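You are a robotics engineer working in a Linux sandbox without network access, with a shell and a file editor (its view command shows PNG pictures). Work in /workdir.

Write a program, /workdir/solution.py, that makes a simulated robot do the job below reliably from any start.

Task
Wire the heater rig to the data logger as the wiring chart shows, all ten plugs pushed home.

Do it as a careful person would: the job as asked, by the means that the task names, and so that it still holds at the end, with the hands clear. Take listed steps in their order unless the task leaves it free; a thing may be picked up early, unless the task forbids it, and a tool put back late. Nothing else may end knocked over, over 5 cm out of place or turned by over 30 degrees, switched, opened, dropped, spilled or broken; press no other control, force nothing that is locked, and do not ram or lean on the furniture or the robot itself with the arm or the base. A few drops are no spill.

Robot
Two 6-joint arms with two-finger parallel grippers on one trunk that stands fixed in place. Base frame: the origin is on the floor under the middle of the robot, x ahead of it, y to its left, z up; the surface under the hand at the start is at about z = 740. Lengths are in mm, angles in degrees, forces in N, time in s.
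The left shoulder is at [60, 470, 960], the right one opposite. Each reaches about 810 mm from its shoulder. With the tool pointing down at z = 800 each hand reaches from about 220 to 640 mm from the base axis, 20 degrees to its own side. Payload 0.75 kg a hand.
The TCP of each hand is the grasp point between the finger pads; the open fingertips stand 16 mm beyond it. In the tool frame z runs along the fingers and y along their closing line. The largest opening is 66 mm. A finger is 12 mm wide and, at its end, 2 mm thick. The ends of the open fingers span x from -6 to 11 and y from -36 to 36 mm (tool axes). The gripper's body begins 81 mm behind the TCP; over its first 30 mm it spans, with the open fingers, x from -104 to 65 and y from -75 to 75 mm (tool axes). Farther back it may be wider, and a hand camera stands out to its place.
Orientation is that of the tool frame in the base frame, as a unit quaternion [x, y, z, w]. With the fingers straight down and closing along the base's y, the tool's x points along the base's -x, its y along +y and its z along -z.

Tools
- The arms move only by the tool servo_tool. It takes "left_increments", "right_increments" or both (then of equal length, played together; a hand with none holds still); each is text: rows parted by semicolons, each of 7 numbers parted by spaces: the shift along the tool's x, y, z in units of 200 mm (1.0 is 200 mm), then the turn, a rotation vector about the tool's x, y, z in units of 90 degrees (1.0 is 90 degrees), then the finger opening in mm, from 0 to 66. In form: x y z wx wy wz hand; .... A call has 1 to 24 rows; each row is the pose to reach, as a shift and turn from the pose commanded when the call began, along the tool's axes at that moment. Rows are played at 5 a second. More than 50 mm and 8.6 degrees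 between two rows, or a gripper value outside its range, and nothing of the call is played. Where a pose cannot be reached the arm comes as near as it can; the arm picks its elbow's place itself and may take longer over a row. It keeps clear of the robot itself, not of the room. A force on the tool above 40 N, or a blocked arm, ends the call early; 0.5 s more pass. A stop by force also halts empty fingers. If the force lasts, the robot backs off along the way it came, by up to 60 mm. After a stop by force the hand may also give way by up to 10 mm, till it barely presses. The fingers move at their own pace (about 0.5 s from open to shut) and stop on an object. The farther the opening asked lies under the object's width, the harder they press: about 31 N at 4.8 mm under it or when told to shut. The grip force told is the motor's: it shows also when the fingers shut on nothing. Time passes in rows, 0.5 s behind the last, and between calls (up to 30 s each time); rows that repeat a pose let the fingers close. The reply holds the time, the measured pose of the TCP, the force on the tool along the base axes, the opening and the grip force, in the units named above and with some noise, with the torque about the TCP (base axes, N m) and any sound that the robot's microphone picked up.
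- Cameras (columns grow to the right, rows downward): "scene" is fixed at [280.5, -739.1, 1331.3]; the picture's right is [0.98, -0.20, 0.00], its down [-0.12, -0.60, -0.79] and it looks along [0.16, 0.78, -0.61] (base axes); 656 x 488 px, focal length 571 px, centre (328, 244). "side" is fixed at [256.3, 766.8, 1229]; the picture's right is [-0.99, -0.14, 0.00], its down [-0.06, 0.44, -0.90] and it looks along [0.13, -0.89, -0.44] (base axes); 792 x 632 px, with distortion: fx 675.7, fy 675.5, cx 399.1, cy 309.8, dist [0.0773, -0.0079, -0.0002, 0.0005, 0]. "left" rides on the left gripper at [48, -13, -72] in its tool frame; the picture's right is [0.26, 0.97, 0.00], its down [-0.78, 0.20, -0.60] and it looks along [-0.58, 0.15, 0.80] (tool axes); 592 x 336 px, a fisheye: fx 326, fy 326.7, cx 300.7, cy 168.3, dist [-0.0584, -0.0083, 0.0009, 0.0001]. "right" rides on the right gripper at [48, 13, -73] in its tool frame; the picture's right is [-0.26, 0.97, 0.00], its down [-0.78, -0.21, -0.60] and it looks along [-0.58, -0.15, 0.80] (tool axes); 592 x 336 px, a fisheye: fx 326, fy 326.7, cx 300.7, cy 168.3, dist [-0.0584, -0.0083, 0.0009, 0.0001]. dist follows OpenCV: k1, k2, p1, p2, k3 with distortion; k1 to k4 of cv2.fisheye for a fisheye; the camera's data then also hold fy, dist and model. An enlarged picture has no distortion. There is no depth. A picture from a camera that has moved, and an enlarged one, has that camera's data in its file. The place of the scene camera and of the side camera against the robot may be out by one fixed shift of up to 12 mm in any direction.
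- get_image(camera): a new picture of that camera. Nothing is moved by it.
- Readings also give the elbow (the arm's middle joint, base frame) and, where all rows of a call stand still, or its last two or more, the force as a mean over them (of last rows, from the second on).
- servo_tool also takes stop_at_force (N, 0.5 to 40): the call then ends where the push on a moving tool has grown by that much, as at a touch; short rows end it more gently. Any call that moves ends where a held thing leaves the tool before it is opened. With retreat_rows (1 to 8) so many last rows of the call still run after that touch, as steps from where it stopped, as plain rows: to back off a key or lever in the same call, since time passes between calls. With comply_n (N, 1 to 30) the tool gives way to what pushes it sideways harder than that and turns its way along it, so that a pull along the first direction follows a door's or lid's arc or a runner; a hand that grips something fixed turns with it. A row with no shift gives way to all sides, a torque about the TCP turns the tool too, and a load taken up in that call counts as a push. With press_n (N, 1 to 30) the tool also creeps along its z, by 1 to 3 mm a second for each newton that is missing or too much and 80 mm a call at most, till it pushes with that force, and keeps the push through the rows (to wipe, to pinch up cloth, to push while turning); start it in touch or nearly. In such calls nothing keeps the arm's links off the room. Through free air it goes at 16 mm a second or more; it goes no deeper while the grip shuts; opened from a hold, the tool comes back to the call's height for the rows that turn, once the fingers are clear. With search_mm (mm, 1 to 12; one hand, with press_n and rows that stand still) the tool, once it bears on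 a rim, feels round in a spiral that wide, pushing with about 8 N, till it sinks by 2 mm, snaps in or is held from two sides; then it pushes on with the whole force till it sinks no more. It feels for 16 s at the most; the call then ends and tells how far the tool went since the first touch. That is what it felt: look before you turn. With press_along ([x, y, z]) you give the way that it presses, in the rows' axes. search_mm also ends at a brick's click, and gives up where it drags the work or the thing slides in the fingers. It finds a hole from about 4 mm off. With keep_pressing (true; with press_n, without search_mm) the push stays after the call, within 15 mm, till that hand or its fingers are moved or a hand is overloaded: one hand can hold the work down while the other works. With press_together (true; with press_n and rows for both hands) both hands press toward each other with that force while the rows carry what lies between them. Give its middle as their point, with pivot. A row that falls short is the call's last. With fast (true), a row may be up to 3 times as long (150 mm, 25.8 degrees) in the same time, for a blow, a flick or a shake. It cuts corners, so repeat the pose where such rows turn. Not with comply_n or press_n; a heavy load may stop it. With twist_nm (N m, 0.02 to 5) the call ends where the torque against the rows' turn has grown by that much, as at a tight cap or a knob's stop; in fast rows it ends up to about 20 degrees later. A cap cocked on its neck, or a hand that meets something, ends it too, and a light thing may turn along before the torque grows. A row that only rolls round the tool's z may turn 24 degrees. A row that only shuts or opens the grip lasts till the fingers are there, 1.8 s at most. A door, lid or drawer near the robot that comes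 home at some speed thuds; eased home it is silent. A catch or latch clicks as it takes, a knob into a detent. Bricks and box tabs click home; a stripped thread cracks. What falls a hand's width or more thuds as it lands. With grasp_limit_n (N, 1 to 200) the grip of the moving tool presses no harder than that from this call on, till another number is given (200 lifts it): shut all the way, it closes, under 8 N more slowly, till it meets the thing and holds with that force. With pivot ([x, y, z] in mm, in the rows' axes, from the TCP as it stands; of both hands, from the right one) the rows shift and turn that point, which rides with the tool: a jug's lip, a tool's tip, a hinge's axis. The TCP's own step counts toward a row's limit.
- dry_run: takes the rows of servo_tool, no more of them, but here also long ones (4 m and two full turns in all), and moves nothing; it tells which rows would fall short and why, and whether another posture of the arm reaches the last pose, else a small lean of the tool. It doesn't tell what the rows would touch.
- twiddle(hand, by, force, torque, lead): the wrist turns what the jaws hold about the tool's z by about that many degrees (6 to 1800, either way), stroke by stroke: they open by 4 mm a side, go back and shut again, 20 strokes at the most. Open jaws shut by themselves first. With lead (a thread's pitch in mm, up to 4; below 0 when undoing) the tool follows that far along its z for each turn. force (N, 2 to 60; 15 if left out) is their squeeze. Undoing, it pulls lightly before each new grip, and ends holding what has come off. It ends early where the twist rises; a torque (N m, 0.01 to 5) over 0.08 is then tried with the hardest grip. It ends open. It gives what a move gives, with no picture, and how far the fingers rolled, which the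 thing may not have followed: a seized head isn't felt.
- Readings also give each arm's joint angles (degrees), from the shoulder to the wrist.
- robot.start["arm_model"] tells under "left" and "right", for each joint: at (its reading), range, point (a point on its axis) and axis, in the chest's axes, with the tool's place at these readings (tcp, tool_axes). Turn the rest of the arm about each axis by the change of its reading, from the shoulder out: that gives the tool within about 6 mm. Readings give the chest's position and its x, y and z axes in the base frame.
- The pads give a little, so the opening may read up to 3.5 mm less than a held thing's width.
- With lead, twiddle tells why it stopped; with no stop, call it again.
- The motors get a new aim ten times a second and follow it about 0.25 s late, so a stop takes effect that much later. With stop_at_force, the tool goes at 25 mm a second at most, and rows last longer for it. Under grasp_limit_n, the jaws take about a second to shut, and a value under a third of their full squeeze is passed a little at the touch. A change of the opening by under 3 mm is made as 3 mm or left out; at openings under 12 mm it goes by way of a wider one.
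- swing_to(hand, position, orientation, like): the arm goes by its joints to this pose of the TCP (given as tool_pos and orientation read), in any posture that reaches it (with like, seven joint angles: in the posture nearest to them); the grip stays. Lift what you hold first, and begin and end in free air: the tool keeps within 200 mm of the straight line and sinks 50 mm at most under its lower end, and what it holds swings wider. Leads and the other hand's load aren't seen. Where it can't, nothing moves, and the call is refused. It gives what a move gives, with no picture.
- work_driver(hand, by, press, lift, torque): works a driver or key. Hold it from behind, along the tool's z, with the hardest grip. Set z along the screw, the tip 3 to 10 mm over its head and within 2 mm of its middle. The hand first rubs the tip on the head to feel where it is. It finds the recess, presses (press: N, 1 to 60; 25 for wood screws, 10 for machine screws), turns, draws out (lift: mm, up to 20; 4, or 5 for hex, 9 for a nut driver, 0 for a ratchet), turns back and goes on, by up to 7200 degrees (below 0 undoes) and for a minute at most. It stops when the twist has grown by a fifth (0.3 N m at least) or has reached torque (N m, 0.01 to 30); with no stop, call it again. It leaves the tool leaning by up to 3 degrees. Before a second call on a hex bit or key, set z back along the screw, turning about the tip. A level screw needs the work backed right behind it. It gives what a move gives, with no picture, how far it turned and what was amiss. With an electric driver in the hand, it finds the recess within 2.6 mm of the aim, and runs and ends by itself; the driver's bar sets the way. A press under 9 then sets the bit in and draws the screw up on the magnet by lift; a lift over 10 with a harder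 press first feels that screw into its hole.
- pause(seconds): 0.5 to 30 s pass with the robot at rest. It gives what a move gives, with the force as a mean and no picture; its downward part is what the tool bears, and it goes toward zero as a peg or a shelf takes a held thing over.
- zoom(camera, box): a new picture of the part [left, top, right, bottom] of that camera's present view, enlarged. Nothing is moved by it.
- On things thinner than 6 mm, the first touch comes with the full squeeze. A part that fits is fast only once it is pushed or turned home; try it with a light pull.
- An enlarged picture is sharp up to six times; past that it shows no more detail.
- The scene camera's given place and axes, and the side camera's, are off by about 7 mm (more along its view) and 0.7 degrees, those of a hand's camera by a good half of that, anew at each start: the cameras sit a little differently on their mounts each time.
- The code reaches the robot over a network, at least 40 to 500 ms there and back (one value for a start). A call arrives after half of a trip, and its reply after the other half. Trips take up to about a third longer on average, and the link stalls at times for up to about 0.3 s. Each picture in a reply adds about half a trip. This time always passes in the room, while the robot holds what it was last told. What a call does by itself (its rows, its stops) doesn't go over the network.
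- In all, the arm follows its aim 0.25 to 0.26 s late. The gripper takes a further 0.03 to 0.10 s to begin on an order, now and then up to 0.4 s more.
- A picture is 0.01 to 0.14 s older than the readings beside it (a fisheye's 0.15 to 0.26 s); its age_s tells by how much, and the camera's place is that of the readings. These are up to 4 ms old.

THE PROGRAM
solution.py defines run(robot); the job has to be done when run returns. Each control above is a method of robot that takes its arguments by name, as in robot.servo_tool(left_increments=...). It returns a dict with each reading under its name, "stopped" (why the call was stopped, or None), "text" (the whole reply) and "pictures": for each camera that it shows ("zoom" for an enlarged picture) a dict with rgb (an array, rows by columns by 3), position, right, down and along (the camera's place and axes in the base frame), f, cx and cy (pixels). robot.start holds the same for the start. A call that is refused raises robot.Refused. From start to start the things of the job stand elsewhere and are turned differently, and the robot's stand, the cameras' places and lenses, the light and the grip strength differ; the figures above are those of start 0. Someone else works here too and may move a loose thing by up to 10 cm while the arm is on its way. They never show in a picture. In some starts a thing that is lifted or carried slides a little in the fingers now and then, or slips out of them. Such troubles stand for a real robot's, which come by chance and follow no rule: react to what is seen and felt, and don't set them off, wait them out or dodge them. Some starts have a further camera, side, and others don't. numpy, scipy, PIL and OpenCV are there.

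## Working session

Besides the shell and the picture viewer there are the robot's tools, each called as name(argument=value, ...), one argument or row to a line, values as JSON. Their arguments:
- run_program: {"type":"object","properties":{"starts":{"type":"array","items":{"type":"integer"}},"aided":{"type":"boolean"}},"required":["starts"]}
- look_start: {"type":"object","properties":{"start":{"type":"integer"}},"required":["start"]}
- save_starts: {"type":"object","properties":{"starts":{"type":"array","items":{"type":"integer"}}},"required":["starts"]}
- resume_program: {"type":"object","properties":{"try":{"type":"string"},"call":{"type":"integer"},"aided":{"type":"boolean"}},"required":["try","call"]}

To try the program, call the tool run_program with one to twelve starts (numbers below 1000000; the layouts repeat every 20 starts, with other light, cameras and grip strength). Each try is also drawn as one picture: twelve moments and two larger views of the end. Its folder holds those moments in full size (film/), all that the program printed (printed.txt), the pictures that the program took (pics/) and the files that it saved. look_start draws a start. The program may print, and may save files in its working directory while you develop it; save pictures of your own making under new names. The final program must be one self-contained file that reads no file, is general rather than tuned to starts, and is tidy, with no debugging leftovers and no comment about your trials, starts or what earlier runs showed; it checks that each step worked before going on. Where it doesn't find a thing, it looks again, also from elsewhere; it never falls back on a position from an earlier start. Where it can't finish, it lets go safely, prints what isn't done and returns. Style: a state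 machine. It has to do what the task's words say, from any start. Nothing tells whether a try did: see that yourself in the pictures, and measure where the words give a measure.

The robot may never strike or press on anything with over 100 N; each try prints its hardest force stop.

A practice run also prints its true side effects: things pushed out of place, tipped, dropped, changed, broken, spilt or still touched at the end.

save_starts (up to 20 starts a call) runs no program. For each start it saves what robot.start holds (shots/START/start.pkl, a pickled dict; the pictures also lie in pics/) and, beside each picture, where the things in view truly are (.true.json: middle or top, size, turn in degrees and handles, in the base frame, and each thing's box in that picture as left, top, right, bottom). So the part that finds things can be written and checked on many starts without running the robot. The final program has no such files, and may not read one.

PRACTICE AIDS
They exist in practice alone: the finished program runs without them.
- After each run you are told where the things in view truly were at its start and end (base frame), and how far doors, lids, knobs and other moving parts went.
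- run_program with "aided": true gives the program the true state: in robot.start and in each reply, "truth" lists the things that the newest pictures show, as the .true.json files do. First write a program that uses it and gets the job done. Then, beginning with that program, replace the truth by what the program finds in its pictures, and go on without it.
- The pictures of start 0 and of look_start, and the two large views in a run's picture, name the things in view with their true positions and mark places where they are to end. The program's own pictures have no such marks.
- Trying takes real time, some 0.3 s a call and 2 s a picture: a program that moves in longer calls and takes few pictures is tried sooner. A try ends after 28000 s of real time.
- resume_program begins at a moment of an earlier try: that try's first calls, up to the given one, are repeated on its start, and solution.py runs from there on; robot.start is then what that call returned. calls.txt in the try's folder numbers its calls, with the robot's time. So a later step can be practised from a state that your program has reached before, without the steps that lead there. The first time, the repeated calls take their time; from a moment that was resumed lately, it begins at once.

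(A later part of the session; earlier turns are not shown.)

```bash
cd /workdir && cat src/j_bench.py
```

```text
# ---------------------------------------------------------------- keeping clear of things

@functools.lru_cache(maxsize=None)
def hand_points(gap):
    """Points on the outside of the gripper, in the tool frame."""
    points = []
    for side in (1, -1):
        for back in (0, 8, 16, 25, 35, 45, 57, 75, 95):
            flare = min(back, 57)
            points += [(x, side * (gap / 2 + 1.8 + 0.46 * flare), FINGER_LENGTH - back)
                       for x in (-1.8 - 0.2 * flare, 8.2 + 0.2 * flare)]
    points += itertools.product((-27, 0, 27), (-75, -50, -25, 0, 25, 50, 75), (-81, -110))
    points += itertools.product((-104, -78, -52), (-25, 0, 25), (-81, -125))
    points += itertools.product((45, 66), (-25, 0, 25), (-66, -110))
    points += itertools.product((-35, 35), (-45, 45), (-140, -170, -200, -240))
    return np.array(points, float)


class Block:
    """A box-shaped obstacle between two corners in some frame."""

    def __init__(self, pose, low, high):
        self.into, self.low, self.high = inv(pose), np.asarray(low, float), np.asarray(high, float)

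    @staticmethod
    def around(pose, shape):
        return Block(pose, shape.outline.min(0), shape.outline.max(0))

    def distance(self, points):
        """The least distance from these points; below zero if one lies within."""
        local = apply(self.into, points)
        beyond = np.maximum(self.low - local, local - self.high)
        return (norm(np.maximum(beyond, 0)) + np.minimum(beyond.max(1), 0)).min()


def clearance(blocks, points):
    return min((block.distance(points) for block in blocks), default=np.inf)


def plan_way(hand, goal, blocks, load=(), step=26.0):
    """Three routes, up, across and down, that take the hand and its load to the goal clear of the blocks."""
    points = np.concatenate([hand_points(round(max(hand.gap, hand.opening))), np.reshape(load, (-1, 3))])
    start = hand.pose
    least = min(12.0, clearance(blocks, apply(start, points)) - 1.5, clearance(blocks, apply(goal, points)) - 1.5)
    low = min(start[2, 3], goal[2, 3])
    for rise, back in ((0, 0), (0, 40), (40, 0), (40, 50), (0, 90), (90, 0), (90, 60), (150, 0), (150, 70)):
        stops = [shift(-back * (pose[2, 3] < 900), 0, max(0.0, low + rise - pose[2, 3])) @ pose
                 for pose in (start, goal)]
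        routes, near = [], hand.joints
        try:
            for last, pose in itertools.pairwise((start, *stops, goal)):
                routes.append(hand.route(pose, step, near) if norm(difference(pose, last)) > 0.5 else [])
                near = routes[-1][-1] if routes[-1] else near
        except OutOfReach:
            continue
        poses = (hand.chain.forward(joints + hand.offsets)[0] for route in routes for joints in route)
        if all(clearance(blocks, apply(pose, points)) > least for pose in poses):
            return routes
    raise OutOfReach(f"the {hand.name} hand has no clear way to {np.round(goal[:3, 3])}")


def follow_ways(ways, **options):
    """Plays the planned routes of one hand or both."""
    for legs in zip(*ways.values()):
        if any(legs):
            play({hand: route for hand, route in zip(ways, legs) if route}, **options)


# ---------------------------------------------------------------- ways to take hold of a plug

BOOT_WIDTH = 7.0


class Grip:
    """A way to take a lying plug. Only a firm one will do for plugging in; the others serve to move it."""

    def __init__(self, along, tilt, lean, margin, height, turn=0, firm=False):
        self.along, self.tilt, self.lean, self.turn = along, tilt, lean, turn
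        self.margin, self.height, self.firm = margin, height, firm
        self.by_boot = along > 34

    def width(self, plug):
        return BOOT_WIDTH if self.by_boot else plug.shape.width

    def opening(self, plug):
        return self.width(plug) + 2 * self.margin

    def base(self, plug):
        """The level frame at the point of the plug's axis that is gripped."""
        yaw, pitch, _ = angles(plug.pose)
        return frame(apply(plug.pose, [-self.along, 0, 0]), yaw, np.clip(pitch, -15, 15))

    def place(self, plug):
        """The tool's pose, and by how much the bench keeps the fingertips from their full depth."""
        base = self.base(plug) @ frame(roll=self.lean)
        tool = base @ shift(z=-3) @ hand_pose([0, 0, 0], self.turn, self.tilt) @ shift(-3.2, 0, -FINGER_LENGTH)
        floor = np.clip(apply(plug.pose, plug.shape.corners)[:, 2].min(), TABLE_Z - 3, TABLE_Z + 2)
        tips = apply(tool, [(x, y * (self.opening(plug) / 2 + 1), FINGER_LENGTH) for x in (-1.8, 8.2) for y in (-1, 1)])
        short = max(0.0, floor + self.height - tips[:, 2].min()) / base[2, 2]
        return shift(*short * base[:3, 2]) @ tool, short

    def above(self, plug, height):
        """The tool's pose so far back on its way down."""
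        tool = self.place(plug)[0]
        return shift(*height * unit(UP + unit(UP - tool[:3, 1] * tool[2, 1]))) @ tool

    def footprints(self, plug):
        """Points on the bench that each finger sweeps as it comes down and closes."""
        across = self.width(plug) / 2 + np.linspace(1.0, self.margin + 4, 6)
        return [apply(self.base(plug), [(x, side * y, -2) for x in np.arange(-8, 9, 2) for y in across])
                for side in (1, -1)]

    def held(self, plug):
        """Where the plug will be in the tool's frame once the pads have lined it up."""
        tool = self.place(plug)[0]
        return inv(tool) @ plug.pose if self.by_boot else lined_up(inv(tool) @ plug.pose, plug.shape)

    def can_roll(self, plug, way):
        """Whether the hand can roll the plug far enough this way, with this grip, that it falls on its next side."""
        if plug.shape is plug.kind:
            return self.by_boot and self.lean * way <= -24
        return not self.firm and not self.by_boot and self.lean == 0

    def resembles(self, other):
        """How much it counts against this grip that the other one has failed."""
        return 0.7 * self.firm + 1.5 * ((self.along, self.height) == (other.along, other.height))

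    def cost(self, plug, busy):
        """How poor this grip is, or None if the fingers would not get hold."""
        short, skew = self.place(plug)[1], abs(self.lean - angles(plug.pose)[2])
        shallow = short + plug.shape.width / 2 * np.sin(np.radians(skew))
        if short > 1.8 if self.by_boot else shallow > 6 or skew > 27 or self.firm and short > 3.8:
            return None
        crowd = sum(np.sqrt(busy(points).mean()) for points in self.footprints(plug))
        cost = crowd * (4.0 if self.height < 4 else 1.5) + 0.25 * short + 0.02 * skew + 0.15 * (5.5 - self.margin)
        if self.firm:
            return cost + 0.06 * abs(self.along - 21) + 0.04 * abs(self.tilt - 25)
        return cost + 3.5 + 0.8 * self.by_boot + 0.01 * abs(self.tilt - 15)


def lined_up(in_hand, shape):
    """A plug's pose in the tool's frame, set square and midway between the pads."""
    ahead, left = unit(in_hand[:3, 0] * [1, 0, 1]), [0, np.sign(in_hand[1, 1]), 0]
    pose = np.eye(4)
    pose[:3, :3] = np.c_[ahead, left, np.cross(ahead, left)]
    pose[:3, 3] = apply(in_hand, shape.middle) * [1, 0, 1] - pose[:3, :3] @ shape.middle
    return pose


def both_ways(*values):
    return sorted({sign * value for value in values for sign in (1, -1)}, key=abs)


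GRIPS = ([Grip(*way, firm=True) for way in itertools.product((21, 16, 26, 11), (25, 18, 11), both_ways(0, 6, 11, 16),
                                                             (5.5, 3.5), (1.4, 4.6))]
         + [Grip(*way) for way in itertools.product((17, 27, 8), (15, 0, -15), both_ways(0, 10, 17, 23),
                                                    (4.0,), (0.5, 4.6), (0, 180))]
         + [Grip(along, tilt, lean, 3.5, -0.5, turn) for lean in both_ways(0, 10, 18, 24, 28, 32)
            for along, tilt, turn in ((41.5, 15, 0), (44.5, 0, 0), (42.5, 0, 180), (40.5, -12, 180))])
```

```bash
cd /workdir && head -c 28000 src/k_job.py
```

```text
# ---------------------------------------------------------------- the job

WIRING = (("BASE", "CH 2"), ("FIN", "CH 3"), ("AIR", "CH 1"), ("HEATER", "24 V"), ("FAN", "TACHO"))
LEAD_LENGTH = 500.0
CABLE_LENGTH = 445.0
FEELING_PUSHES = ((9, -1.2), (16, 2.5))
FIRM_PUSHES = (21, 25, 29, 33)
HOME_GAP = 2.3
SETBACKS_PER_LEAD = 16
SETBACKS_IN_ALL = 60
TOP_VIEWS = ((90, -30), (60, -25), (90, -15), (30, -15), (0, -5), (-30, 10))
SOCKET_VIEWS = ((0, -5), (-25, 0), (25, 0), (-40, 10))


class End:
    """One plug of a lead, with its socket and the hand that brings it there."""

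    def __init__(self, hand, panel, label):
        self.hand, self.panel, self.label = hand, panel, label
        self.index = panel.labels.index(label)
        self.kind = panel.shapes[self.index]
        self.plug = None
        self.in_hand = None
        self.entered = self.home = False
        self.face, self.roll = panel.pose, 0.0
        self.poor_grips, self.troubles = [], 0

    @property
    def held(self):
        return self.in_hand is not None

    @property
    def loose(self):
        return not self.held and not self.entered

    @property
    def socket(self):
        return self.face @ self.panel.socket(self.index)

    @property
    def seat(self):
        """The plug's pose when it is home."""
        return self.socket @ frame(roll=self.roll)

    def tool_at(self, depth, y=0.0, z=0.0):
        """The tool's pose at which the tips of the pins are so deep in the socket."""
        way = self.face[:3, :3] @ [depth - self.kind.pin_length, y, z]
        return shift(*way) @ self.seat @ inv(self.in_hand)

    def tips(self):
        """Where the tips of the pins are from the mouth of the socket."""
        return apply(inv(self.socket) @ self.hand.pose @ self.in_hand, [self.kind.pin_length, 0, 0])

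    def overhangs(self, plug):
        """Whether this plug, once home, would keep the fingers from one that lies on the bench."""
        x, y, _ = apply(inv(self.socket), plug.middle)
        return -78 < x < 10 and abs(y) < 65


class Lead:
    def __init__(self, ends):
        self.ends, self.kind = ends, ends[0].kind
        self.setbacks = 0
        self.span = norm(ends[0].socket[:3, 3] - ends[1].socket[:3, 3])
        self.loop_depth = np.sqrt(2 * (CABLE_LENGTH / np.pi) ** 2 - (self.span / 2) ** 2)

    def __str__(self):
        return " to ".join(end.label for end in self.ends)

    @property
    def done(self):
        return all(end.home for end in self.ends)

    @property
    def begun(self):
        return any(end.entered for end in self.ends)

    @property
    def open(self):
        return not self.done and self.setbacks < SETBACKS_PER_LEAD

    def other(self, end):
        return self.ends[1 - self.ends.index(end)]

    def crowds(self, plug):
        """How near the loop that this lead will make comes to a plug on the bench, from 0 to 1."""
        a, b = (apply(end.socket, [-44, 0, 0])[:2] for end in self.ends)
        turn = np.linspace(0, np.pi, 40)[:, None]
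        loop = (a + b) / 2 + (b - a) / 2 * np.cos(turn) - [self.loop_depth, 0] * np.sin(turn)
        return np.exp(-(norm(loop - plug.middle[:2]).min() / 40) ** 2)


class Job:
    """The state machine. Each state is a method that does one step and returns the next state."""

    def __init__(self, robot):
        self.robot = robot
        self.hands = [Hand(robot, "left"), Hand(robot, "right")]
        self.panels = {}
        self.leads, self.lead, self.end = [], None, None
        self.loose = {hand: [] for hand in self.hands}
        self.setbacks = 0
        self.inspections = 0

    def run(self):
        state = self.calibrate
        while state:
            try:
                state = state()
            except (Trouble, self.robot.Refused) as trouble:
                print(f"{state.__name__}: {trouble}")
                self.setbacks += 1
                state = None if state == self.finish else self.recover

    @property
    def ends(self):
        return [end for lead in self.leads for end in lead.ends]

    @property
    def middle(self):
        """The point between the fronts of the two boxes."""
        return np.mean([panel.pose[:3, 3] for panel in self.panels.values()], 0)

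    # ------------------------------------------------------------ states

    def calibrate(self):
        """Finds both boxes, and how the cameras and joints really stand."""
        play({hand: hand.route(shift(z=max(0, 960 - hand.pose[2, 3])) @ hand.pose, 26) for hand in self.hands})
        play({hand: hand.route(rest_pose(hand), 26) for hand in self.hands})
        for hand in self.hands:
            self.calibrate_camera(hand)
        self.find_panels()
        views = [view for hand in self.hands for view in self.view_panels(hand)]
        if calibrate_arms(self.hands, list(self.panels.values()), views) > 1.5:
            raise Trouble("the views of the boxes do not agree")
        for view in sorted(views, key=lambda view: norm(view.sockets - view.eye).mean()):
            view.learn_lettering()
        self.leads = [Lead([End(hand, panel, next(label for label in pair if label in panel.labels))
                            for hand, panel in self.panels.items()]) for pair in WIRING]
        return self.survey

    def survey(self):
        """Goes on with a lead that is half in, or else finds the plugs of those that are still to be connected."""
        self.lead = next((lead for lead in self.leads if lead.open and lead.begun), None)
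        if self.lead:
            return self.proceed
        if not any(lead.open for lead in self.leads):
            return self.inspect
        for hand in self.hands:
            self.loose[hand] = self.search(hand, SHAPES, self.loose[hand])
            self.withdraw(hand)
        return self.choose

    def choose(self):
        """Takes the lead that will be least in the way of the others; first has plugs moved from under its sockets."""
        leads = [lead for lead in self.leads if lead.open]
        tethered = [(end.hand, end.kind) for lead in self.leads if lead.begun for end in lead.ends if end.loose]
        options = [(*self.harm(lead, end, plug), lead, end, plug) for lead in leads for end in lead.ends
                   if self.loose_like(lead.other(end)) and (end.hand, end.kind) not in tethered
                   for plug in self.loose_like(end)]
        if not options:
            for lead in leads:
                lead.setbacks += SETBACKS_PER_LEAD / 3
            raise Trouble("no whole lead was found")
        _, under, self.lead, self.end, plug = min(options, key=lambda option: option[0])
        for end in self.lead.ends:
            end.plug = None
        if under and self.lead.setbacks < 4:
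            self.move_aside(under[0])
            return self.survey
        print(f"connecting {self.lead}")
        self.lead.ends.sort(key=lambda end: end is not self.end)
        self.claim(self.end, plug)
        return self.fetch

    def proceed(self):
        """Decides on the next step for the lead in hand."""
        if self.lead.setbacks >= SETBACKS_PER_LEAD:
            return self.give_up
        for self.end in self.lead.ends:
            if self.end.loose:
                return self.fetch if self.end.plug else self.pair
            if not self.end.held and not self.end.home:
                return self.check
        return self.survey if self.lead.done else self.carry

    def fetch(self):
        """Picks a plug up; one that cannot be gripped well or has its K down is first moved or turned over."""
        end = self.end
        picture = self.look_again(end)
        busy = clutter(picture, end.plug)
        roll = self.roll_needed(end, picture)
        grip = self.choose_grip(end.hand, end.plug, busy, end, roll)
        spot = None if grip.firm else self.free_spot(end.hand, end.plug, grip, busy, roll)
        self.approach(end.hand, end.plug, grip)
        end.poor_grips.append(grip)
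        self.take(end.hand, end.plug, grip)
        self.lift(end.hand, end.plug, grip, busy)
        if grip.firm:
            end.in_hand, end.troubles = grip.held(end.plug), 0
            self.locate_held(end, self.look_at_held(end), 2.0)
        else:
            self.set_down(end.hand, end.plug, grip, spot)
            self.lead.setbacks += 0.5
        end.poor_grips.pop()
        return self.proceed

    def pair(self):
        """Finds the other end of the lead in hand; among several of one kind, by which one follows a tug."""
        end, first = self.end, self.lead.other(self.end)
        plugs, suspect, start = self.search_like(end), None, first.hand.pose
        if len(plugs) == 1 == self.count_loose(end.hand, end.kind):
            self.claim(end, plugs[0])
            return self.proceed
        for _ in range(5):
            away = unit((first.hand.pose[:3, 3] - np.mean([plug.middle for plug in plugs], 0)) * [1, 1, 0])
            with contextlib.suppress(Trouble):
                self.go(first.hand, shift(*35 * away + 18 * UP) @ first.hand.pose, first, 8.0, stop_at_force=18)
            before, plugs = plugs, self.search_like(end)
            old, new, followed = follower(before, plugs, away)
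            slack = LEAD_LENGTH - norm(new.middle - first.hand.pose[:3, 3])
            print("moves", round(followed), round(slack), [round(norm((a.middle - b.middle)[:2])) for a, b in matched(before, plugs)])
            if slack > -20 and (followed > 20 and slack < 45 or followed > 5 and old is suspect):
                self.claim(end, new)
                self.go(first.hand, shift(*-25 * away) @ first.hand.pose, first, 8.0)
                return self.proceed
            suspect = new if followed > 5 else None
        self.go(first.hand, shift(z=30) @ start, first, 12.0)
        self.end = first
        self.lead.setbacks += 2
        return self.regrip

    def carry(self):
        """Brings the held plugs in front of their sockets, both at once so that the cable stays slack."""
        held = [end for end in self.lead.ends if end.held]
        for self.end in held:
            if not self.can_plug_in(self.end):
                return self.regrip
        lifts = {end.hand: shift(0, -12 * end.hand.side, 22 - end.tips()[2]) @ end.hand.pose
                 for end in held if end.tips()[2] < 10}
        if lifts:
            play({hand: hand.route(pose, 12.0) for hand, pose in lifts.items()})
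        self.end, waiting = held[0], np.clip(390 - self.lead.span, 25, 110)
        follow_ways({end.hand: plan_way(end.hand, end.tool_at(-42, waiting * end.hand.side * (end is not self.end), 22),
                                        self.blocks(), apply(end.in_hand, end.kind.outline), 16.0) for end in held})
        return self.insert

    def insert(self):
        """Steers the pins into the socket by sight, until a light push shows that they have entered."""
        end = self.end
        move(end.hand, end.tool_at(-30, 0, 6), 8.0)
        self.sight(end)
        for y, z in ((0, 0), (0, 0), (0, 1.8), (0, -1.8), (1.8, 0), (-1.8, 0)):
            end.hand.snapped = False
            for depth in (-14, -8, -4, -4, -4):
                if not self.can_plug_in(end):
                    return self.regrip
                move(end.hand, end.tool_at(depth, y, z), 8.0 if depth < -10 else 4.0)
                self.sight(end)
                if end.tips()[0] > -6.5 and norm(end.tips()[1:] - [y, z]) < 1.3:
                    break
            move(end.hand, end.tool_at(2, y, z), 2.0, in_touch=True)
            if all(self.press(end, force) > depth and norm(end.tips()[1:]) < 3 or end.hand.snapped
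                   for force, depth in FEELING_PUSHES):
                return self.push
            self.back_off(end)
        raise Trouble(f"the plug did not enter {end.label}")

    def push(self):
        """Pushes ever harder until the plug snaps home, then lets go."""
        end, hand = self.end, self.end.hand
        end.entered = True
        for force in FIRM_PUSHES:
            if not hand.snapped:
                self.press(end, force)
        play({hand: [hand.joints]}, in_touch=True, least_rows=4)
        end.home = hand.snapped and end.tips()[0] > end.kind.pin_length - 4
        print(f"{end.label}: {'snapped home' if end.home else 'pushed in, but no snap was heard'}")
        self.let_go(end)
        return self.proceed

    def check(self):
        """Looks whether a plug that has entered its socket is home; if it is only part way in, takes it again."""
        end = self.end
        self.judge_seat(end)
        if end.home or not end.entered:
            self.withdraw(end.hand)
            return self.proceed
        self.lead.setbacks += 3
        grip = Grip(20, 25, angles(end.plug.pose)[2], 4.5, 0, firm=True)
        self.approach(end.hand, end.plug, grip)
        self.take(end.hand, end.plug, grip)
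        end.in_hand, end.roll = grip.held(end.plug), grip.lean
        self.sight(end)
        return self.push

    def regrip(self):
        """Lays down a plug that sits badly in the fingers, to take it anew."""
        self.lead.setbacks += 1
        self.put_back(self.end)
        return self.proceed

    def inspect(self):
        """Looks at every plugged socket once more; whatever is not home gets another try."""
        self.inspections += 1
        for hand in self.hands:
            for end in sorted(self.ends, key=lambda end: end.index):
                if end.hand is hand and end.home:
                    self.judge_seat(end)
            self.withdraw(hand)
        if all(lead.done for lead in self.leads) or self.inspections > 2:
            return self.finish
        for lead in self.leads:
            lead.setbacks = min(lead.setbacks, SETBACKS_PER_LEAD / 2)
        return self.survey

    def recover(self):
        """After a setback: finds out what the hands still hold, gets clear, and goes on if there is hope."""
        reply = self.robot.pause(seconds=0.8)
        for hand in self.hands:
            hand.note(reply)
        if self.setbacks > SETBACKS_IN_ALL:
            return self.finish
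        for end in self.ends:
            if end.held and end.hand.gap < end.plug.shape.width - 4:
                end.plug.pose, end.in_hand = end.hand.pose @ end.in_hand, None
            elif end.held and (end.entered or end.hand.snapped):
                end.entered = True
                self.let_go(end)
            elif end.held and end.tips()[0] > -20 and norm(end.tips()[1:]) < 20:
                self.back_off(end)
        for hand in self.hands:
            if not any(end.held and end.hand is hand for end in self.ends):
                self.withdraw(hand)
        if not self.leads:
            return self.calibrate if self.setbacks < 4 else self.finish
        if not self.lead:
            return self.survey
        self.lead.setbacks += 1
        self.end.troubles += 1
        if self.end.held and self.end.troubles > 1:
            return self.regrip
        return self.proceed if any(end.plug for end in self.lead.ends) else self.survey

    def give_up(self):
        """Leaves a lead that has had too many setbacks, and turns to the others."""
        for end in self.lead.ends:
            if end.held:
                self.put_back(end)
        return self.survey

    def finish(self):
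        """Leaves the hands empty and clear, and tells what is not done."""
        undone = [str(lead) for lead in self.leads if not lead.done] if self.leads else ["all the leads"]
        print("not connected: " + ", ".join(undone) if undone else "all ten plugs are home")
        for end in self.ends:
            if end.held:
                self.put_back(end)
        for hand in self.hands:
            self.withdraw(hand)
        return None

    # ------------------------------------------------------------ getting about

    def blocks(self):
        """The boxes and the plugs in them."""
        blocks = [Block(panel.pose, *corners) for panel in self.panels.values() for corners in panel.blocks]
        return blocks + [Block.around(end.seat, end.kind) for end in self.ends if end.entered and end is not self.end]

    def obstacles(self, hand):
        """The fixed things and the other hand."""
        other = self.hands[1 - self.hands.index(hand)].pose
        return self.blocks() + [Block(other, (-115, -90, -260), (80, 90, -60)), Block(other, (-25, -65, -60), (25, 65, 20))]

    def go(self, hand, goal, end=None, step=26.0, **options):
        """Takes a hand, and the plug that it holds, to a pose by a clear way."""
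        load = apply(end.in_hand, end.kind.outline) if end else ()
        follow_ways({hand: plan_way(hand, goal, self.obstacles(hand), load, step)}, **options)

    def withdraw(self, hand):
        """Lifts an empty hand out of the work and rests it at its own side."""
        if hand.pose[2, 3] < 830:
            if hand.opening == 0:
                set_opening(hand, max(hand.gap + 8, 14))
            self.back_out(hand, 30.0, 6.0)
            self.back_out(hand, 60.0, 20.0)
        hand.opening = FULL_OPENING
        self.go(hand, rest_pose(hand))

    def back_out(self, hand, distance, step):
        """Raises the hand within the plane of its pads, and away from the boxes once it is above the plugs."""
        pose = hand.pose
        up = unit(UP - pose[:3, 1] * pose[2, 1])
        goal = shift(*distance * up - [0.4 * distance * (distance > 40), 0, 0]) @ pose
        play({hand: hand.route(goal, step, partly=True)})

    # ------------------------------------------------------------ calibrating

    def calibrate_camera(self, hand):
        for x, y, tilt in ((380, 330, -20), (330, 200, -25), (330, 330, -35), (300, 100, -20)):
            move(hand, hand_pose([x, y * hand.side, 930], 0, tilt), hold=2)
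            if calibrate_mount(hand):
                return move(hand, rest_pose(hand))
        raise Trouble(f"the {hand.name} camera does not show the fingers clearly")

    def find_panels(self):
        """Finds each box by the colours of its sockets, and gives it to the hand on its side."""
        sightings = {panel: [] for panel in make_panels()}
        for x, y, tilt in ((350, 140, 15), (300, 60, 10), (330, 260, 20)):
            for hand in self.hands:
                move(hand, hand_pose([x, y * hand.side - 25, 920], 0, tilt), hold=2)
                picture = hand.look()
                for panel, found in sightings.items():
                    found.append(panel.find(picture, picture.hidden))
                move(hand, rest_pose(hand))
            pairs = [pair for pair in itertools.product(*sightings.values())
                     if min(share for _, share in pair) > 0.55 and abs(pair[0][0][1, 3] - pair[1][0][1, 3]) > 200]
            if pairs:
                for panel, (pose, _) in zip(sightings, max(pairs, key=lambda pair: pair[0][1] + pair[1][1])):
                    panel.pose = frame(pose[:3, 3], angles(pose)[0])
                self.panels = dict(zip(self.hands, sorted(sightings, key=lambda panel: -panel.pose[1, 3])))
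                return
        raise Trouble("the boxes were not found")

    def view_panels(self, hand):
        """Views of the hand's own box from several sides, and one of the other box."""
        own = self.panels[hand]
        other = next(panel for panel in self.panels.values() if panel is not own)
        views = []
        for panel, distance, yaw, tilt in ((own, 280, 0, -5), (own, 270, 25, 15), (own, 250, 0, 22),
                                           (own, 300, -35, 10), (other, 350, -50, 25)):
            goal = view_pose(hand, panel.pose[:3, 3], distance, yaw * hand.side, tilt)
            try:
                move(hand, goal, hold=2)
            except OutOfReach:
                continue
            picture = hand.look(panel.pose[:3, 3], 260)
            pose, share = panel.find(picture, picture.hidden)
            if share > 0.5 and norm(pose[:3, 3] - panel.pose[:3, 3]) < 60:
                pose = panel.track(picture, pose, 1, picture.hidden, (20, 20, 20, 10, 10, 10))[0]
                views.append(PanelView(hand, panel, picture, pose))
        move(hand, rest_pose(hand))
        if len(views) < 3:
            raise Trouble(f"the {own.name} was not seen from enough sides")
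        return views

    # ------------------------------------------------------------ looking for plugs

    def views_of(self, hand, point, distance, field, ways):
        """Pictures of a point, one from each of the ways (yaw and tilt) that the hand can take."""
        for yaw, tilt in ways:
            goal = view_pose(hand, point, distance, yaw * hand.side, tilt)
            room = clearance(self.obstacles(hand), apply(goal, hand_points(FULL_OPENING)))
            if room > 15 and hand.reach(goal, bend=20) is not None:
                hand.opening = FULL_OPENING
                try:
                    self.go(hand, goal)
                except OutOfReach:
                    continue
                yield hand.look(point, field)

    def look_down(self, hand, point, distance, field, turn=0):
        """A picture from as straight above a point as the hand gets, or from a later one of its ways."""
        return next(self.views_of(hand, point, distance, field, TOP_VIEWS[turn:] + TOP_VIEWS[:turn]), None)

    def plugs_in(self, picture, kinds):
        """The loose plugs that a picture shows."""
        patches = [apply(end.socket, [(0, y, z) for y in (-15, 15) for z in (-10, 10)]) for end in self.ends]
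        taken = [apply(end.seat, end.kind.corners) for end in self.ends if end.entered]
        picture.hidden = cover(picture, patches + taken, 2)
        return [plug for kind in kinds for plug in find_plugs(picture, kind)
                if plug.middle[0] < self.middle[0] + 85 and clearance(self.blocks(), plug.middle[None]) > 3]

    def count_loose(self, hand, kind):
        return sum(end.hand is hand and end.kind is kind and end.loose for end in self.ends)

    def loose_like(self, end):
        """The known plugs of this end's kind on its side that no end has claimed."""
        return [plug for plug in self.loose[end.hand] if plug.kind is end.kind]

    def search(self, hand, kinds, hints):
        """Looks over the hand's side of the bench until its loose plugs of these kinds are found, or all is seen."""
        x, y, _ = self.middle
        places = [(x - back, y + hand.side * out, 360, 0) for back in (75, 190) for out in (220, 370)]
        places += [(x - back, y + hand.side * out, 300, turn) for back, turn in ((60, 0), (180, 0), (120, 3), (0, 3))
                   for out in (80, 200, 320, 440)]
        counts = {kind: self.count_loose(hand, kind) for kind in kinds}
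        hints = [hint.middle[:2] for hint in hints if counts.get(hint.kind)]
        found = []

        def missing():
            return [kind for kind, count in counts.items() if sum(plug.kind is kind for plug in found) < count]

        while missing() and (hints or places):
            if hints:
                near = [hint for hint in hints if (np.abs(hint - hints[0]) < (130, 190)).all()]
                place = (*(np.min(near, 0) + np.max(near, 0)) / 2, 340, 0)
                hints = [hint for hint in hints[1:] if (np.abs(hint - place[:2]) > (50, 100)).any()]
            else:
                place = places.pop(0)
            picture = self.look_down(hand, np.array([*place[:2], TABLE_Z]), place[2], 1.05 * place[2], place[3])
            if picture:
                seen = [plug for plug in self.plugs_in(picture, missing())
                        if hand.side * (plug.middle[1] - y + 200 * plug.pose[1, 0]) > -20]
                found = [plug for kind in counts for plug in merged(p for p in found + seen if p.kind is kind)]
        return [plug for kind, count in counts.items() for plug in [p for p in found if p.kind is kind][:count]]

    def search_like(self, end):
        """Finds anew the loose plugs of this end's kind on its side."""
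        known = self.loose_like(end)
        found = self.search(end.hand, [end.kind], [end.plug] * bool(end.plug) + known)
        if not found:
            raise Trouble(f"no {end.kind.name} plug was found")
        self.loose[end.hand] = [plug for plug in self.loose[end.hand] if plug not in known] + found
        return found

    def claim(self, end, plug):
        end.plug, end.poor_grips = plug, []
        self.loose[end.hand].remove(plug)

    def look_again(self, end):
        """A near view of an end's plug; if that is not where it was, it is searched for."""
        for turn in (0, 0, 1, 3):
            picture = self.look_down(end.hand, np.array([*end.plug.middle[:2], TABLE_Z + 7]), 270, 230, turn)
            others = self.loose_like(end)
            for plug in self.plugs_in(picture, [end.kind]) if picture else []:
                away = norm((plug.middle - end.plug.middle)[:2])
                if away < 40 and all(norm(plug.middle - other.middle) > away for other in others):
                    end.plug = plug
                    return picture
            pairs = matched(others + [end.plug], self.search_like(end))
            for old, new in pairs:
                if old is end.plug and len(pairs) > len(others):
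                    self.loose[end.hand].remove(new)
                    end.plug = new
        raise Trouble(f"the plug for {end.label} was not found")

    def roll_needed(self, end, picture):
        """The way (1 or -1) in which a plug has to be rolled to bring its K up, or 0."""
        plug = end.plug
        if end.kind is not THERMOCOUPLE or plug.shape is plug.kind and plug.shows_mark(picture):
            return 0
        if plug.shape is plug.kind:
            return 1 if len(end.poor_grips) % 2 else -1
        ways = sorted(((yaw, 10) for yaw in range(-60, 91, 30)),
                      key=lambda way: abs(np.cos(np.radians(way[0] * end.hand.side - angles(plug.pose)[0]))))
        for view in self.views_of(end.hand, plug.middle, 220, 130, ways):
            plug.pose = best_fit(view, plug.shape, nearby(plug.pose, 4), 2, (3, 2, 1), (3, 3, 3, 3, 3, 3))[0]
            seen = np.sign(apply(inv(plug.pose), view.eye)[1])
            return seen if plug.shows_mark(view, 90 * seen) else -seen
        return 1

    def judge_seat(self, end):
        """Looks steeply down on an end's socket and notes whether its plug is in it, and whether it is home."""
        self.end, shape, colours = end, end.plug.shape, []
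        bodies = [apply(other.seat, other.kind.outline) for other in self.ends if other.entered]
        for picture in self.views_of(end.hand, apply(end.socket, [-12, 0, 0]), 195, 120, SOCKET_VIEWS):
            face, count = end.panel.track(picture, end.panel.pose, 4, cover(picture, bodies), (3, 3, 3, 0.5, 0.5, 0.5))
            socket = face @ end.panel.socket(end.index)
            pose, share = plug_in_socket(picture, shape, socket)
            gap = -apply(inv(socket), pose[:3, 3])[0]
            top = cue_grid(picture, socket, np.arange(-32, -12, 2), (-3, 0, 3), shape.height / 2, shape.cue)
            colours.append(np.mean(top > picture.levels[shape.cue]))
            print(end.label, "gap", round(gap, 1), round(share, 2), count, round(colours[-1], 2))
            if count > 18 and share > (0.45 if gap < HOME_GAP else 0.55):
                end.plug.pose, end.face, end.home = pose, face, gap < HOME_GAP
                return
        if not end.home or max(colours, default=1) < 0.3:
            end.entered = end.home = False

    # ------------------------------------------------------------ handling plugs

    def harm(self, lead, end, plug):
        """How much it would hinder the rest to begin this lead with this plug, and the plugs under its sockets."""
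        mate = min(self.loose_like(lead.other(end)), key=lambda other: abs(norm(other.middle - plug.middle) - LEAD_LENGTH))
        rest = [other for hand in self.hands for other in self.loose[hand] if other not in (plug, mate)]
        under = [other for other in rest if any(each.overhangs(other) for each in 
```

```bash
cd /workdir && tail -c +28001 src/k_job.py
```

```text
lead.ends)]
        room = self.middle[0] - (plug.middle[0] + mate.middle[0]) / 2
        deeper = lead.loop_depth - min(other.loop_depth for other in self.leads if other.open and other.kind is lead.kind)
        outward = abs(plug.middle[1] - self.middle[1]) - abs(mate.middle[1] - self.middle[1])
        crowding = sum(lead.crowds(other) for other in rest)
        return 2.5 * len(under) + 0.5 * crowding + room / 70 + deeper / 50 + 0.1 * np.sign(outward), under

    def choose_roll(self, end, in_hand):
        """The least roll about its axis with which the hand can push a plug home that it holds so, or None."""
        for roll in (0,) if end.kind is THERMOCOUPLE else (0, 10, 18, 26, 34):
            tool = end.socket @ frame(roll=-roll * end.hand.side) @ inv(in_hand)
            room = clearance(self.blocks(), apply(tool, hand_points(end.kind.width + 9)))
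            if room > 2 and end.hand.reach(tool, bend=40) is not None:
                return -roll * end.hand.side
        return None

    def can_plug_in(self, end):
        """Whether the plug sits in the fingers so that it can be pushed home; sets the roll for that."""
        roll = self.choose_roll(end, end.in_hand)
        end.roll = end.roll if roll is None else roll
        return roll is not None

    def choose_grip(self, hand, plug, busy, end=None, roll=0):
        """The best grip that the hand can reach; a firm one only if it also serves to plug that end in."""
        neighbours = [Block.around(other.pose, other.shape) for other in self.loose[hand]
                      if 12 < norm(other.middle - plug.middle) < 120]
        obstacles, options = self.obstacles(hand), []
        for grip in GRIPS:
            cost = grip.cost(plug, busy) if (grip.can_roll(plug, roll) if roll else end or not grip.firm) else None
            if cost is not None:
                options.append((cost + sum(map(grip.resembles, end.poor_grips if end else [])), grip))
        best, rolls = (np.inf, None), {}
        for cost, grip in sorted(options, key=lambda option: option[0]):
            if cost >= best[0]:
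                break
            tool = grip.place(plug)[0]
            points = apply(tool, hand_points(grip.opening(plug)))
            room = clearance(obstacles, points)
            cost += 0.25 * max(0.0, 5 - room) + np.clip(2.5 - clearance(neighbours, points), 0, 6)
            if room < (2.0 if grip.firm else 0.0) or cost >= best[0] or hand.reach(tool, bend=25) is None:
                continue
            if grip.firm and (grip.along, grip.tilt) not in rolls:
                rolls[grip.along, grip.tilt] = self.choose_roll(end, grip.held(plug))
            if not grip.firm or rolls[grip.along, grip.tilt] is not None:
                best = cost, grip
        if best[1] is None:
            raise Trouble(f"the {plug.kind.name} plug lies where the fingers cannot get at it")
        print(f"grip {best[0]:.1f} {list(vars(best[1]).values())} roll {roll}", plug.middle, angles(plug.pose))
        return best[1]

    def approach(self, hand, plug, grip):
        """Brings the open fingers just above a plug, and checks its place from there."""
        hand.opening = grip.opening(plug)
        self.go(hand, grip.above(plug, 45))
        move(hand, grip.above(plug, 21), 8.0)
        for _ in range(3):
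            pose, share = best_fit(hand.look(plug.middle, 100), plug.shape, nearby(plug.pose, 6), 3, (3, 2, 1),
                                   (3, 3, 3, 4, 4, 3))
            print("near", round(share, 2), untwist(inv(plug.pose) @ pose))
            if share < 0.45:
                raise Trouble(f"the {plug.kind.name} plug is not where it was")
            plug.pose = pose
            if norm(difference(grip.above(plug, 21), hand.pose)[:2]) < 3:
                return
            move(hand, grip.above(plug, 20), 5.0)

    def take(self, hand, plug, grip):
        """Comes down over a plug and grips it."""
        steer(hand, grip.above(plug, 10), 5.0, 1.5)
        move(hand, grip.above(plug, 0), 4.0, in_touch=True)
        sunk = difference(grip.above(plug, 0), hand.pose)[2]
        if abs(sunk) > 1.2 and sunk > -4:
            move(hand, shift(z=sunk) @ grip.above(plug, 0), 4.0, in_touch=True)
        print('down', round(sunk, 1), difference(grip.above(plug, 0), hand.pose)[:3], hand.force)
        set_opening(hand, 0)
        hand.snapped = False
        if not -3.5 - grip.by_boot < hand.gap - grip.width(plug) < 0.8 + 2 * (not grip.firm):
            raise Trouble(f"the fingers closed to {hand.gap:.1f} mm on the {plug.kind.name} plug")

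    def lift(self, hand, plug, grip, busy):
        """Lifts a gripped plug; it is first drawn out from under a cable that lies across it."""
        ahead = np.arange(-grip.along + 6, plug.kind.pin_length, 2.0)
        if all(busy(apply(plug.pose, [(x, side * (plug.shape.width / 2 + 3), 3) for x in ahead])).max() > 0.6
               for side in (1, -1)):
            back = grip.along + plug.kind.pin_length + 4
            goal = shift(*4 * UP - back * unit(plug.pose[:3, 0] * [1, 1, 0])) @ hand.pose
            play({hand: hand.route(goal, 6.0, partly=True)})
        self.back_out(hand, 24.0, 6.0)

    def free_spot(self, hand, plug, grip, busy, roll=0):
        """A pose nearby in which to lay a plug down, rolled over if asked, in easy reach and clear of the sockets."""
        anchors = [end.hand.pose[:3, 3] if end.held else end.seat[:3, 3]
                   for end in (self.lead.ends if self.lead else []) if not end.loose]
        yaw, roll = angles(plug.pose)[0], roll * (72 if plug.shape is plug.kind else 42)
        height = TABLE_Z - apply(frame(roll=roll), plug.shape.corners)[:, 2].min()
        spread = [(x, y, -4) for x in np.arange(-36, 12, 4) for y in np.arange(-24, 25, 4)]
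        options = []
        for x, y in itertools.product(np.arange(-130, 41, 10), np.arange(-60, 101, 10) * hand.side):
            spot = Lying(plug.kind, plug.shape, frame([*plug.pose[:2, 3] + (x, y), TABLE_Z + 6.5], yaw))
            slack = min((LEAD_LENGTH - 15 - norm(spot.middle - anchor) for anchor in anchors), default=50)
            on_bench = spot.middle[0] > min(plug.middle[0], self.middle[0] - 190)
            if on_bench and (roll or np.hypot(x, y) > 25) and not any(end.overhangs(spot) for end in self.ends):
                cost = 6 * busy(apply(spot.pose, spread)).mean() + np.hypot(x, y) / 150 + max(0, -slack) / 10
                options.append((cost, spot))
        for _, spot in sorted(options, key=lambda option: option[0]):
            pose = frame([*spot.pose[:2, 3], height + 2], yaw, roll=roll)
            tools = pose @ inv(grip.held(plug)), GRIPS[0].place(spot)[0]
            if all(clearance(self.obstacles(hand), apply(tool, hand_points(36))) > 4
                   and hand.reach(tool, bend=35) is not None for tool in tools):
                return pose
        raise Trouble(f"there is no free spot for the {plug.kind.name} plug")

    def set_down(self, hand, plug, grip, spot):
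        """Lays down a plug that was taken only to be moved."""
        opening = grip.opening(plug) + 2
        tool = above_bench(spot @ inv(grip.held(plug)), opening, 0.5)
        self.go(hand, shift(z=20) @ tool, step=10.0)
        move(hand, tool, 5.0, in_touch=True)
        set_opening(hand, opening)
        self.back_out(hand, 30.0, 6.0)
        self.back_out(hand, 60.0, 20.0)
        plug.pose = spot

    def move_aside(self, plug):
        """Moves a plug of another lead from under the sockets."""
        hand = next(hand for hand in self.hands if plug in self.loose[hand])
        self.lead.setbacks += 1
        picture = self.look_down(hand, plug.middle, 270, 230)
        for seen in self.plugs_in(picture, [plug.kind]) if picture else []:
            if norm(seen.middle - plug.middle) < 20:
                plug.pose, plug.shape = seen.pose, seen.shape
                busy = clutter(picture, plug)
                grip = self.choose_grip(hand, plug, busy)
                spot = self.free_spot(hand, plug, grip, busy)
                self.approach(hand, plug, grip)
                self.take(hand, plug, grip)
                self.lift(hand, plug, grip, busy)
                return self.set_down(hand, plug, grip, spot)

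    def put_back(self, end):
        """Lays the held plug on the bench, clear of the boxes."""
        if end.entered:
            return self.let_go(end)
        pose = end.hand.pose @ end.in_hand
        spot = frame([min(pose[0, 3], end.face[0, 3] - 85), pose[1, 3], TABLE_Z + 11], angles(pose)[0])
        tool = above_bench(spot @ inv(end.in_hand), 36, 4.0)
        self.go(end.hand, shift(z=35) @ tool, end, 12.0)
        move(end.hand, tool, 6.0, in_touch=True)
        self.let_go(end)

    def let_go(self, end):
        end.plug.pose, end.in_hand = end.hand.pose @ end.in_hand, None
        set_opening(end.hand, end.plug.shape.width + 8)
        self.withdraw(end.hand)

    def back_off(self, end):
        """Draws the held plug straight back from its socket."""
        move(end.hand, shift(*-8 * end.face[:3, 0]) @ end.hand.pose, 2.0, in_touch=True)
        move(end.hand, end.tool_at(-24), 5.0)

    def look_at_held(self, end):
        return end.hand.look(apply(end.hand.pose @ end.in_hand, [0, 0, 5]), 105)

    def locate_held(self, end, picture, doubt):
        """Measures where the plug sits in the fingers, searching more widely if it has slid."""
        tool, plug = end.hand.pose, end.plug
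        if end.hand.gap < plug.shape.width - 4:
            raise Trouble(f"the plug for {end.label} is no longer in the fingers")
        expected = tool @ lined_up(end.in_hand, plug.shape)
        either_way = doubt > 1 and plug.kind is not THERMOCOUPLE
        fits = [(*shape.fit(picture, tool @ end.in_hand, (1 + doubt, 1.5, 1), hidden=picture.hidden, prior=expected,
                            spread=(doubt, 0.5, doubt, 4, 1 + 2 * doubt, 1)), shape)
                for shape in ((plug.kind, plug.kind.sideways) if either_way else (plug.shape,))]
        pose, share, shape = max(fits, key=lambda fit: fit[1] + 0.05 * (fit[2] is plug.kind))
        if share < 0.6:
            guesses = [expected @ frame([x - 20, 0, z], pitch=pitch, roll=roll) @ shift(20) for roll in (0, -12, 12)
                       for x in range(-14, 15, 2) for z in range(-8, 9, 2) for pitch in range(-36, 37, 6)]
            wide = best_fit(picture, shape, guesses, 6, (3, 2, 1), (3, 0.5, 3, 4, 8, 1))
            print("wide", round(share, 2), round(wide[1], 2))
            if wide[1] > share + 0.12:
                pose, share = wide
        if share < 0.3:
            raise Trouble(f"the plug for {end.label} is not seen in the fingers")
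        slid = untwist(inv(tool @ end.in_hand) @ pose)
        if np.abs(slid).max() > 2.5: print("slid", slid)
        end.in_hand, plug.shape = inv(tool) @ pose, shape
        end.share = share

    def sight(self, end):
        """Measures the held plug and the face of the box in one picture."""
        picture = self.look_at_held(end)
        self.locate_held(end, picture, 0.7)
        bodies = [apply(end.hand.pose @ end.in_hand, end.plug.shape.outline)]
        bodies += [apply(other.seat, other.kind.outline) for other in self.ends if other.entered and other is not end]
        face, count = end.panel.track(picture, end.face, 3, cover(picture, bodies), (2, 3, 3, 0.5, 0.5, 0.5))
        if count > 18:
            known, seen = ((pose @ end.panel.socket(end.index))[:3, 3] for pose in (end.panel.pose, face))
            ray = unit(known - picture.eye)
            end.face = shift(*seen - known - 0.7 * ((seen - known) @ ray) * ray) @ end.panel.pose
        print(end.label, end.tips(), round(end.share, 2), count, end.hand.force)

    def press(self, end, force):
        """Pushes the plug along its axis with this force, and gives how deep the pins then are."""
        hand = end.hand
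        goal = end.tool_at(min(end.tips()[0] + 2, end.kind.pin_length))
        try:
            move(hand, goal, 2.0, hold=3, push=force * end.face[:3, 0], in_touch=True,
                 least_rows=2 if hand.strain.any() else 4)
        except Trouble as trouble:
            if "blocked" not in str(trouble):
                raise
        self.sight(end)
        return end.tips()[0]


def rest_pose(hand):
    return hand_pose([330, 330 * hand.side, 980], 30 * hand.side, 0)


def above_bench(tool, opening, margin):
    """A tool's pose, raised if need be so that the open gripper stays so far above the bench."""
    return shift(z=max(0.0, TABLE_Z + margin - apply(tool, hand_points(opening))[:, 2].min())) @ tool


def nearby(pose, reach):
    """Poses shifted by up to so many millimetres from this one."""
    steps = np.arange(-reach, reach + 1, 2)
    return [pose @ shift(x, y) for x in steps for y in steps]


def matched(before, after):
    """Pairs the plugs of two looks so that they have moved as little as possible."""
    distances = np.array([[norm((old.middle - new.middle)[:2]) for new in after] for old in before])
    return [(before[i], after[j]) for i, j in zip(*linear_sum_assignment(np.sqrt(distances + 3)))]


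def follower(before, after, away):
    """The plug that moved most between two looks (as it was and is), and how far it alone followed a tug that way."""
    pairs = sorted(matched(before, after), key=lambda pair: -norm((pair[1].middle - pair[0].middle)[:2]))
    moves = [(new.middle - old.middle)[:2] for old, new in pairs]
    followed = moves[0] @ away[:2]
    alone = all(norm(other) < 0.4 * followed for other in moves[1:])
    return *pairs[0], followed if alone and norm(moves[0]) < min(followed / 0.6, 60) else 0.0


def run(robot):
    Job(robot).run()
```

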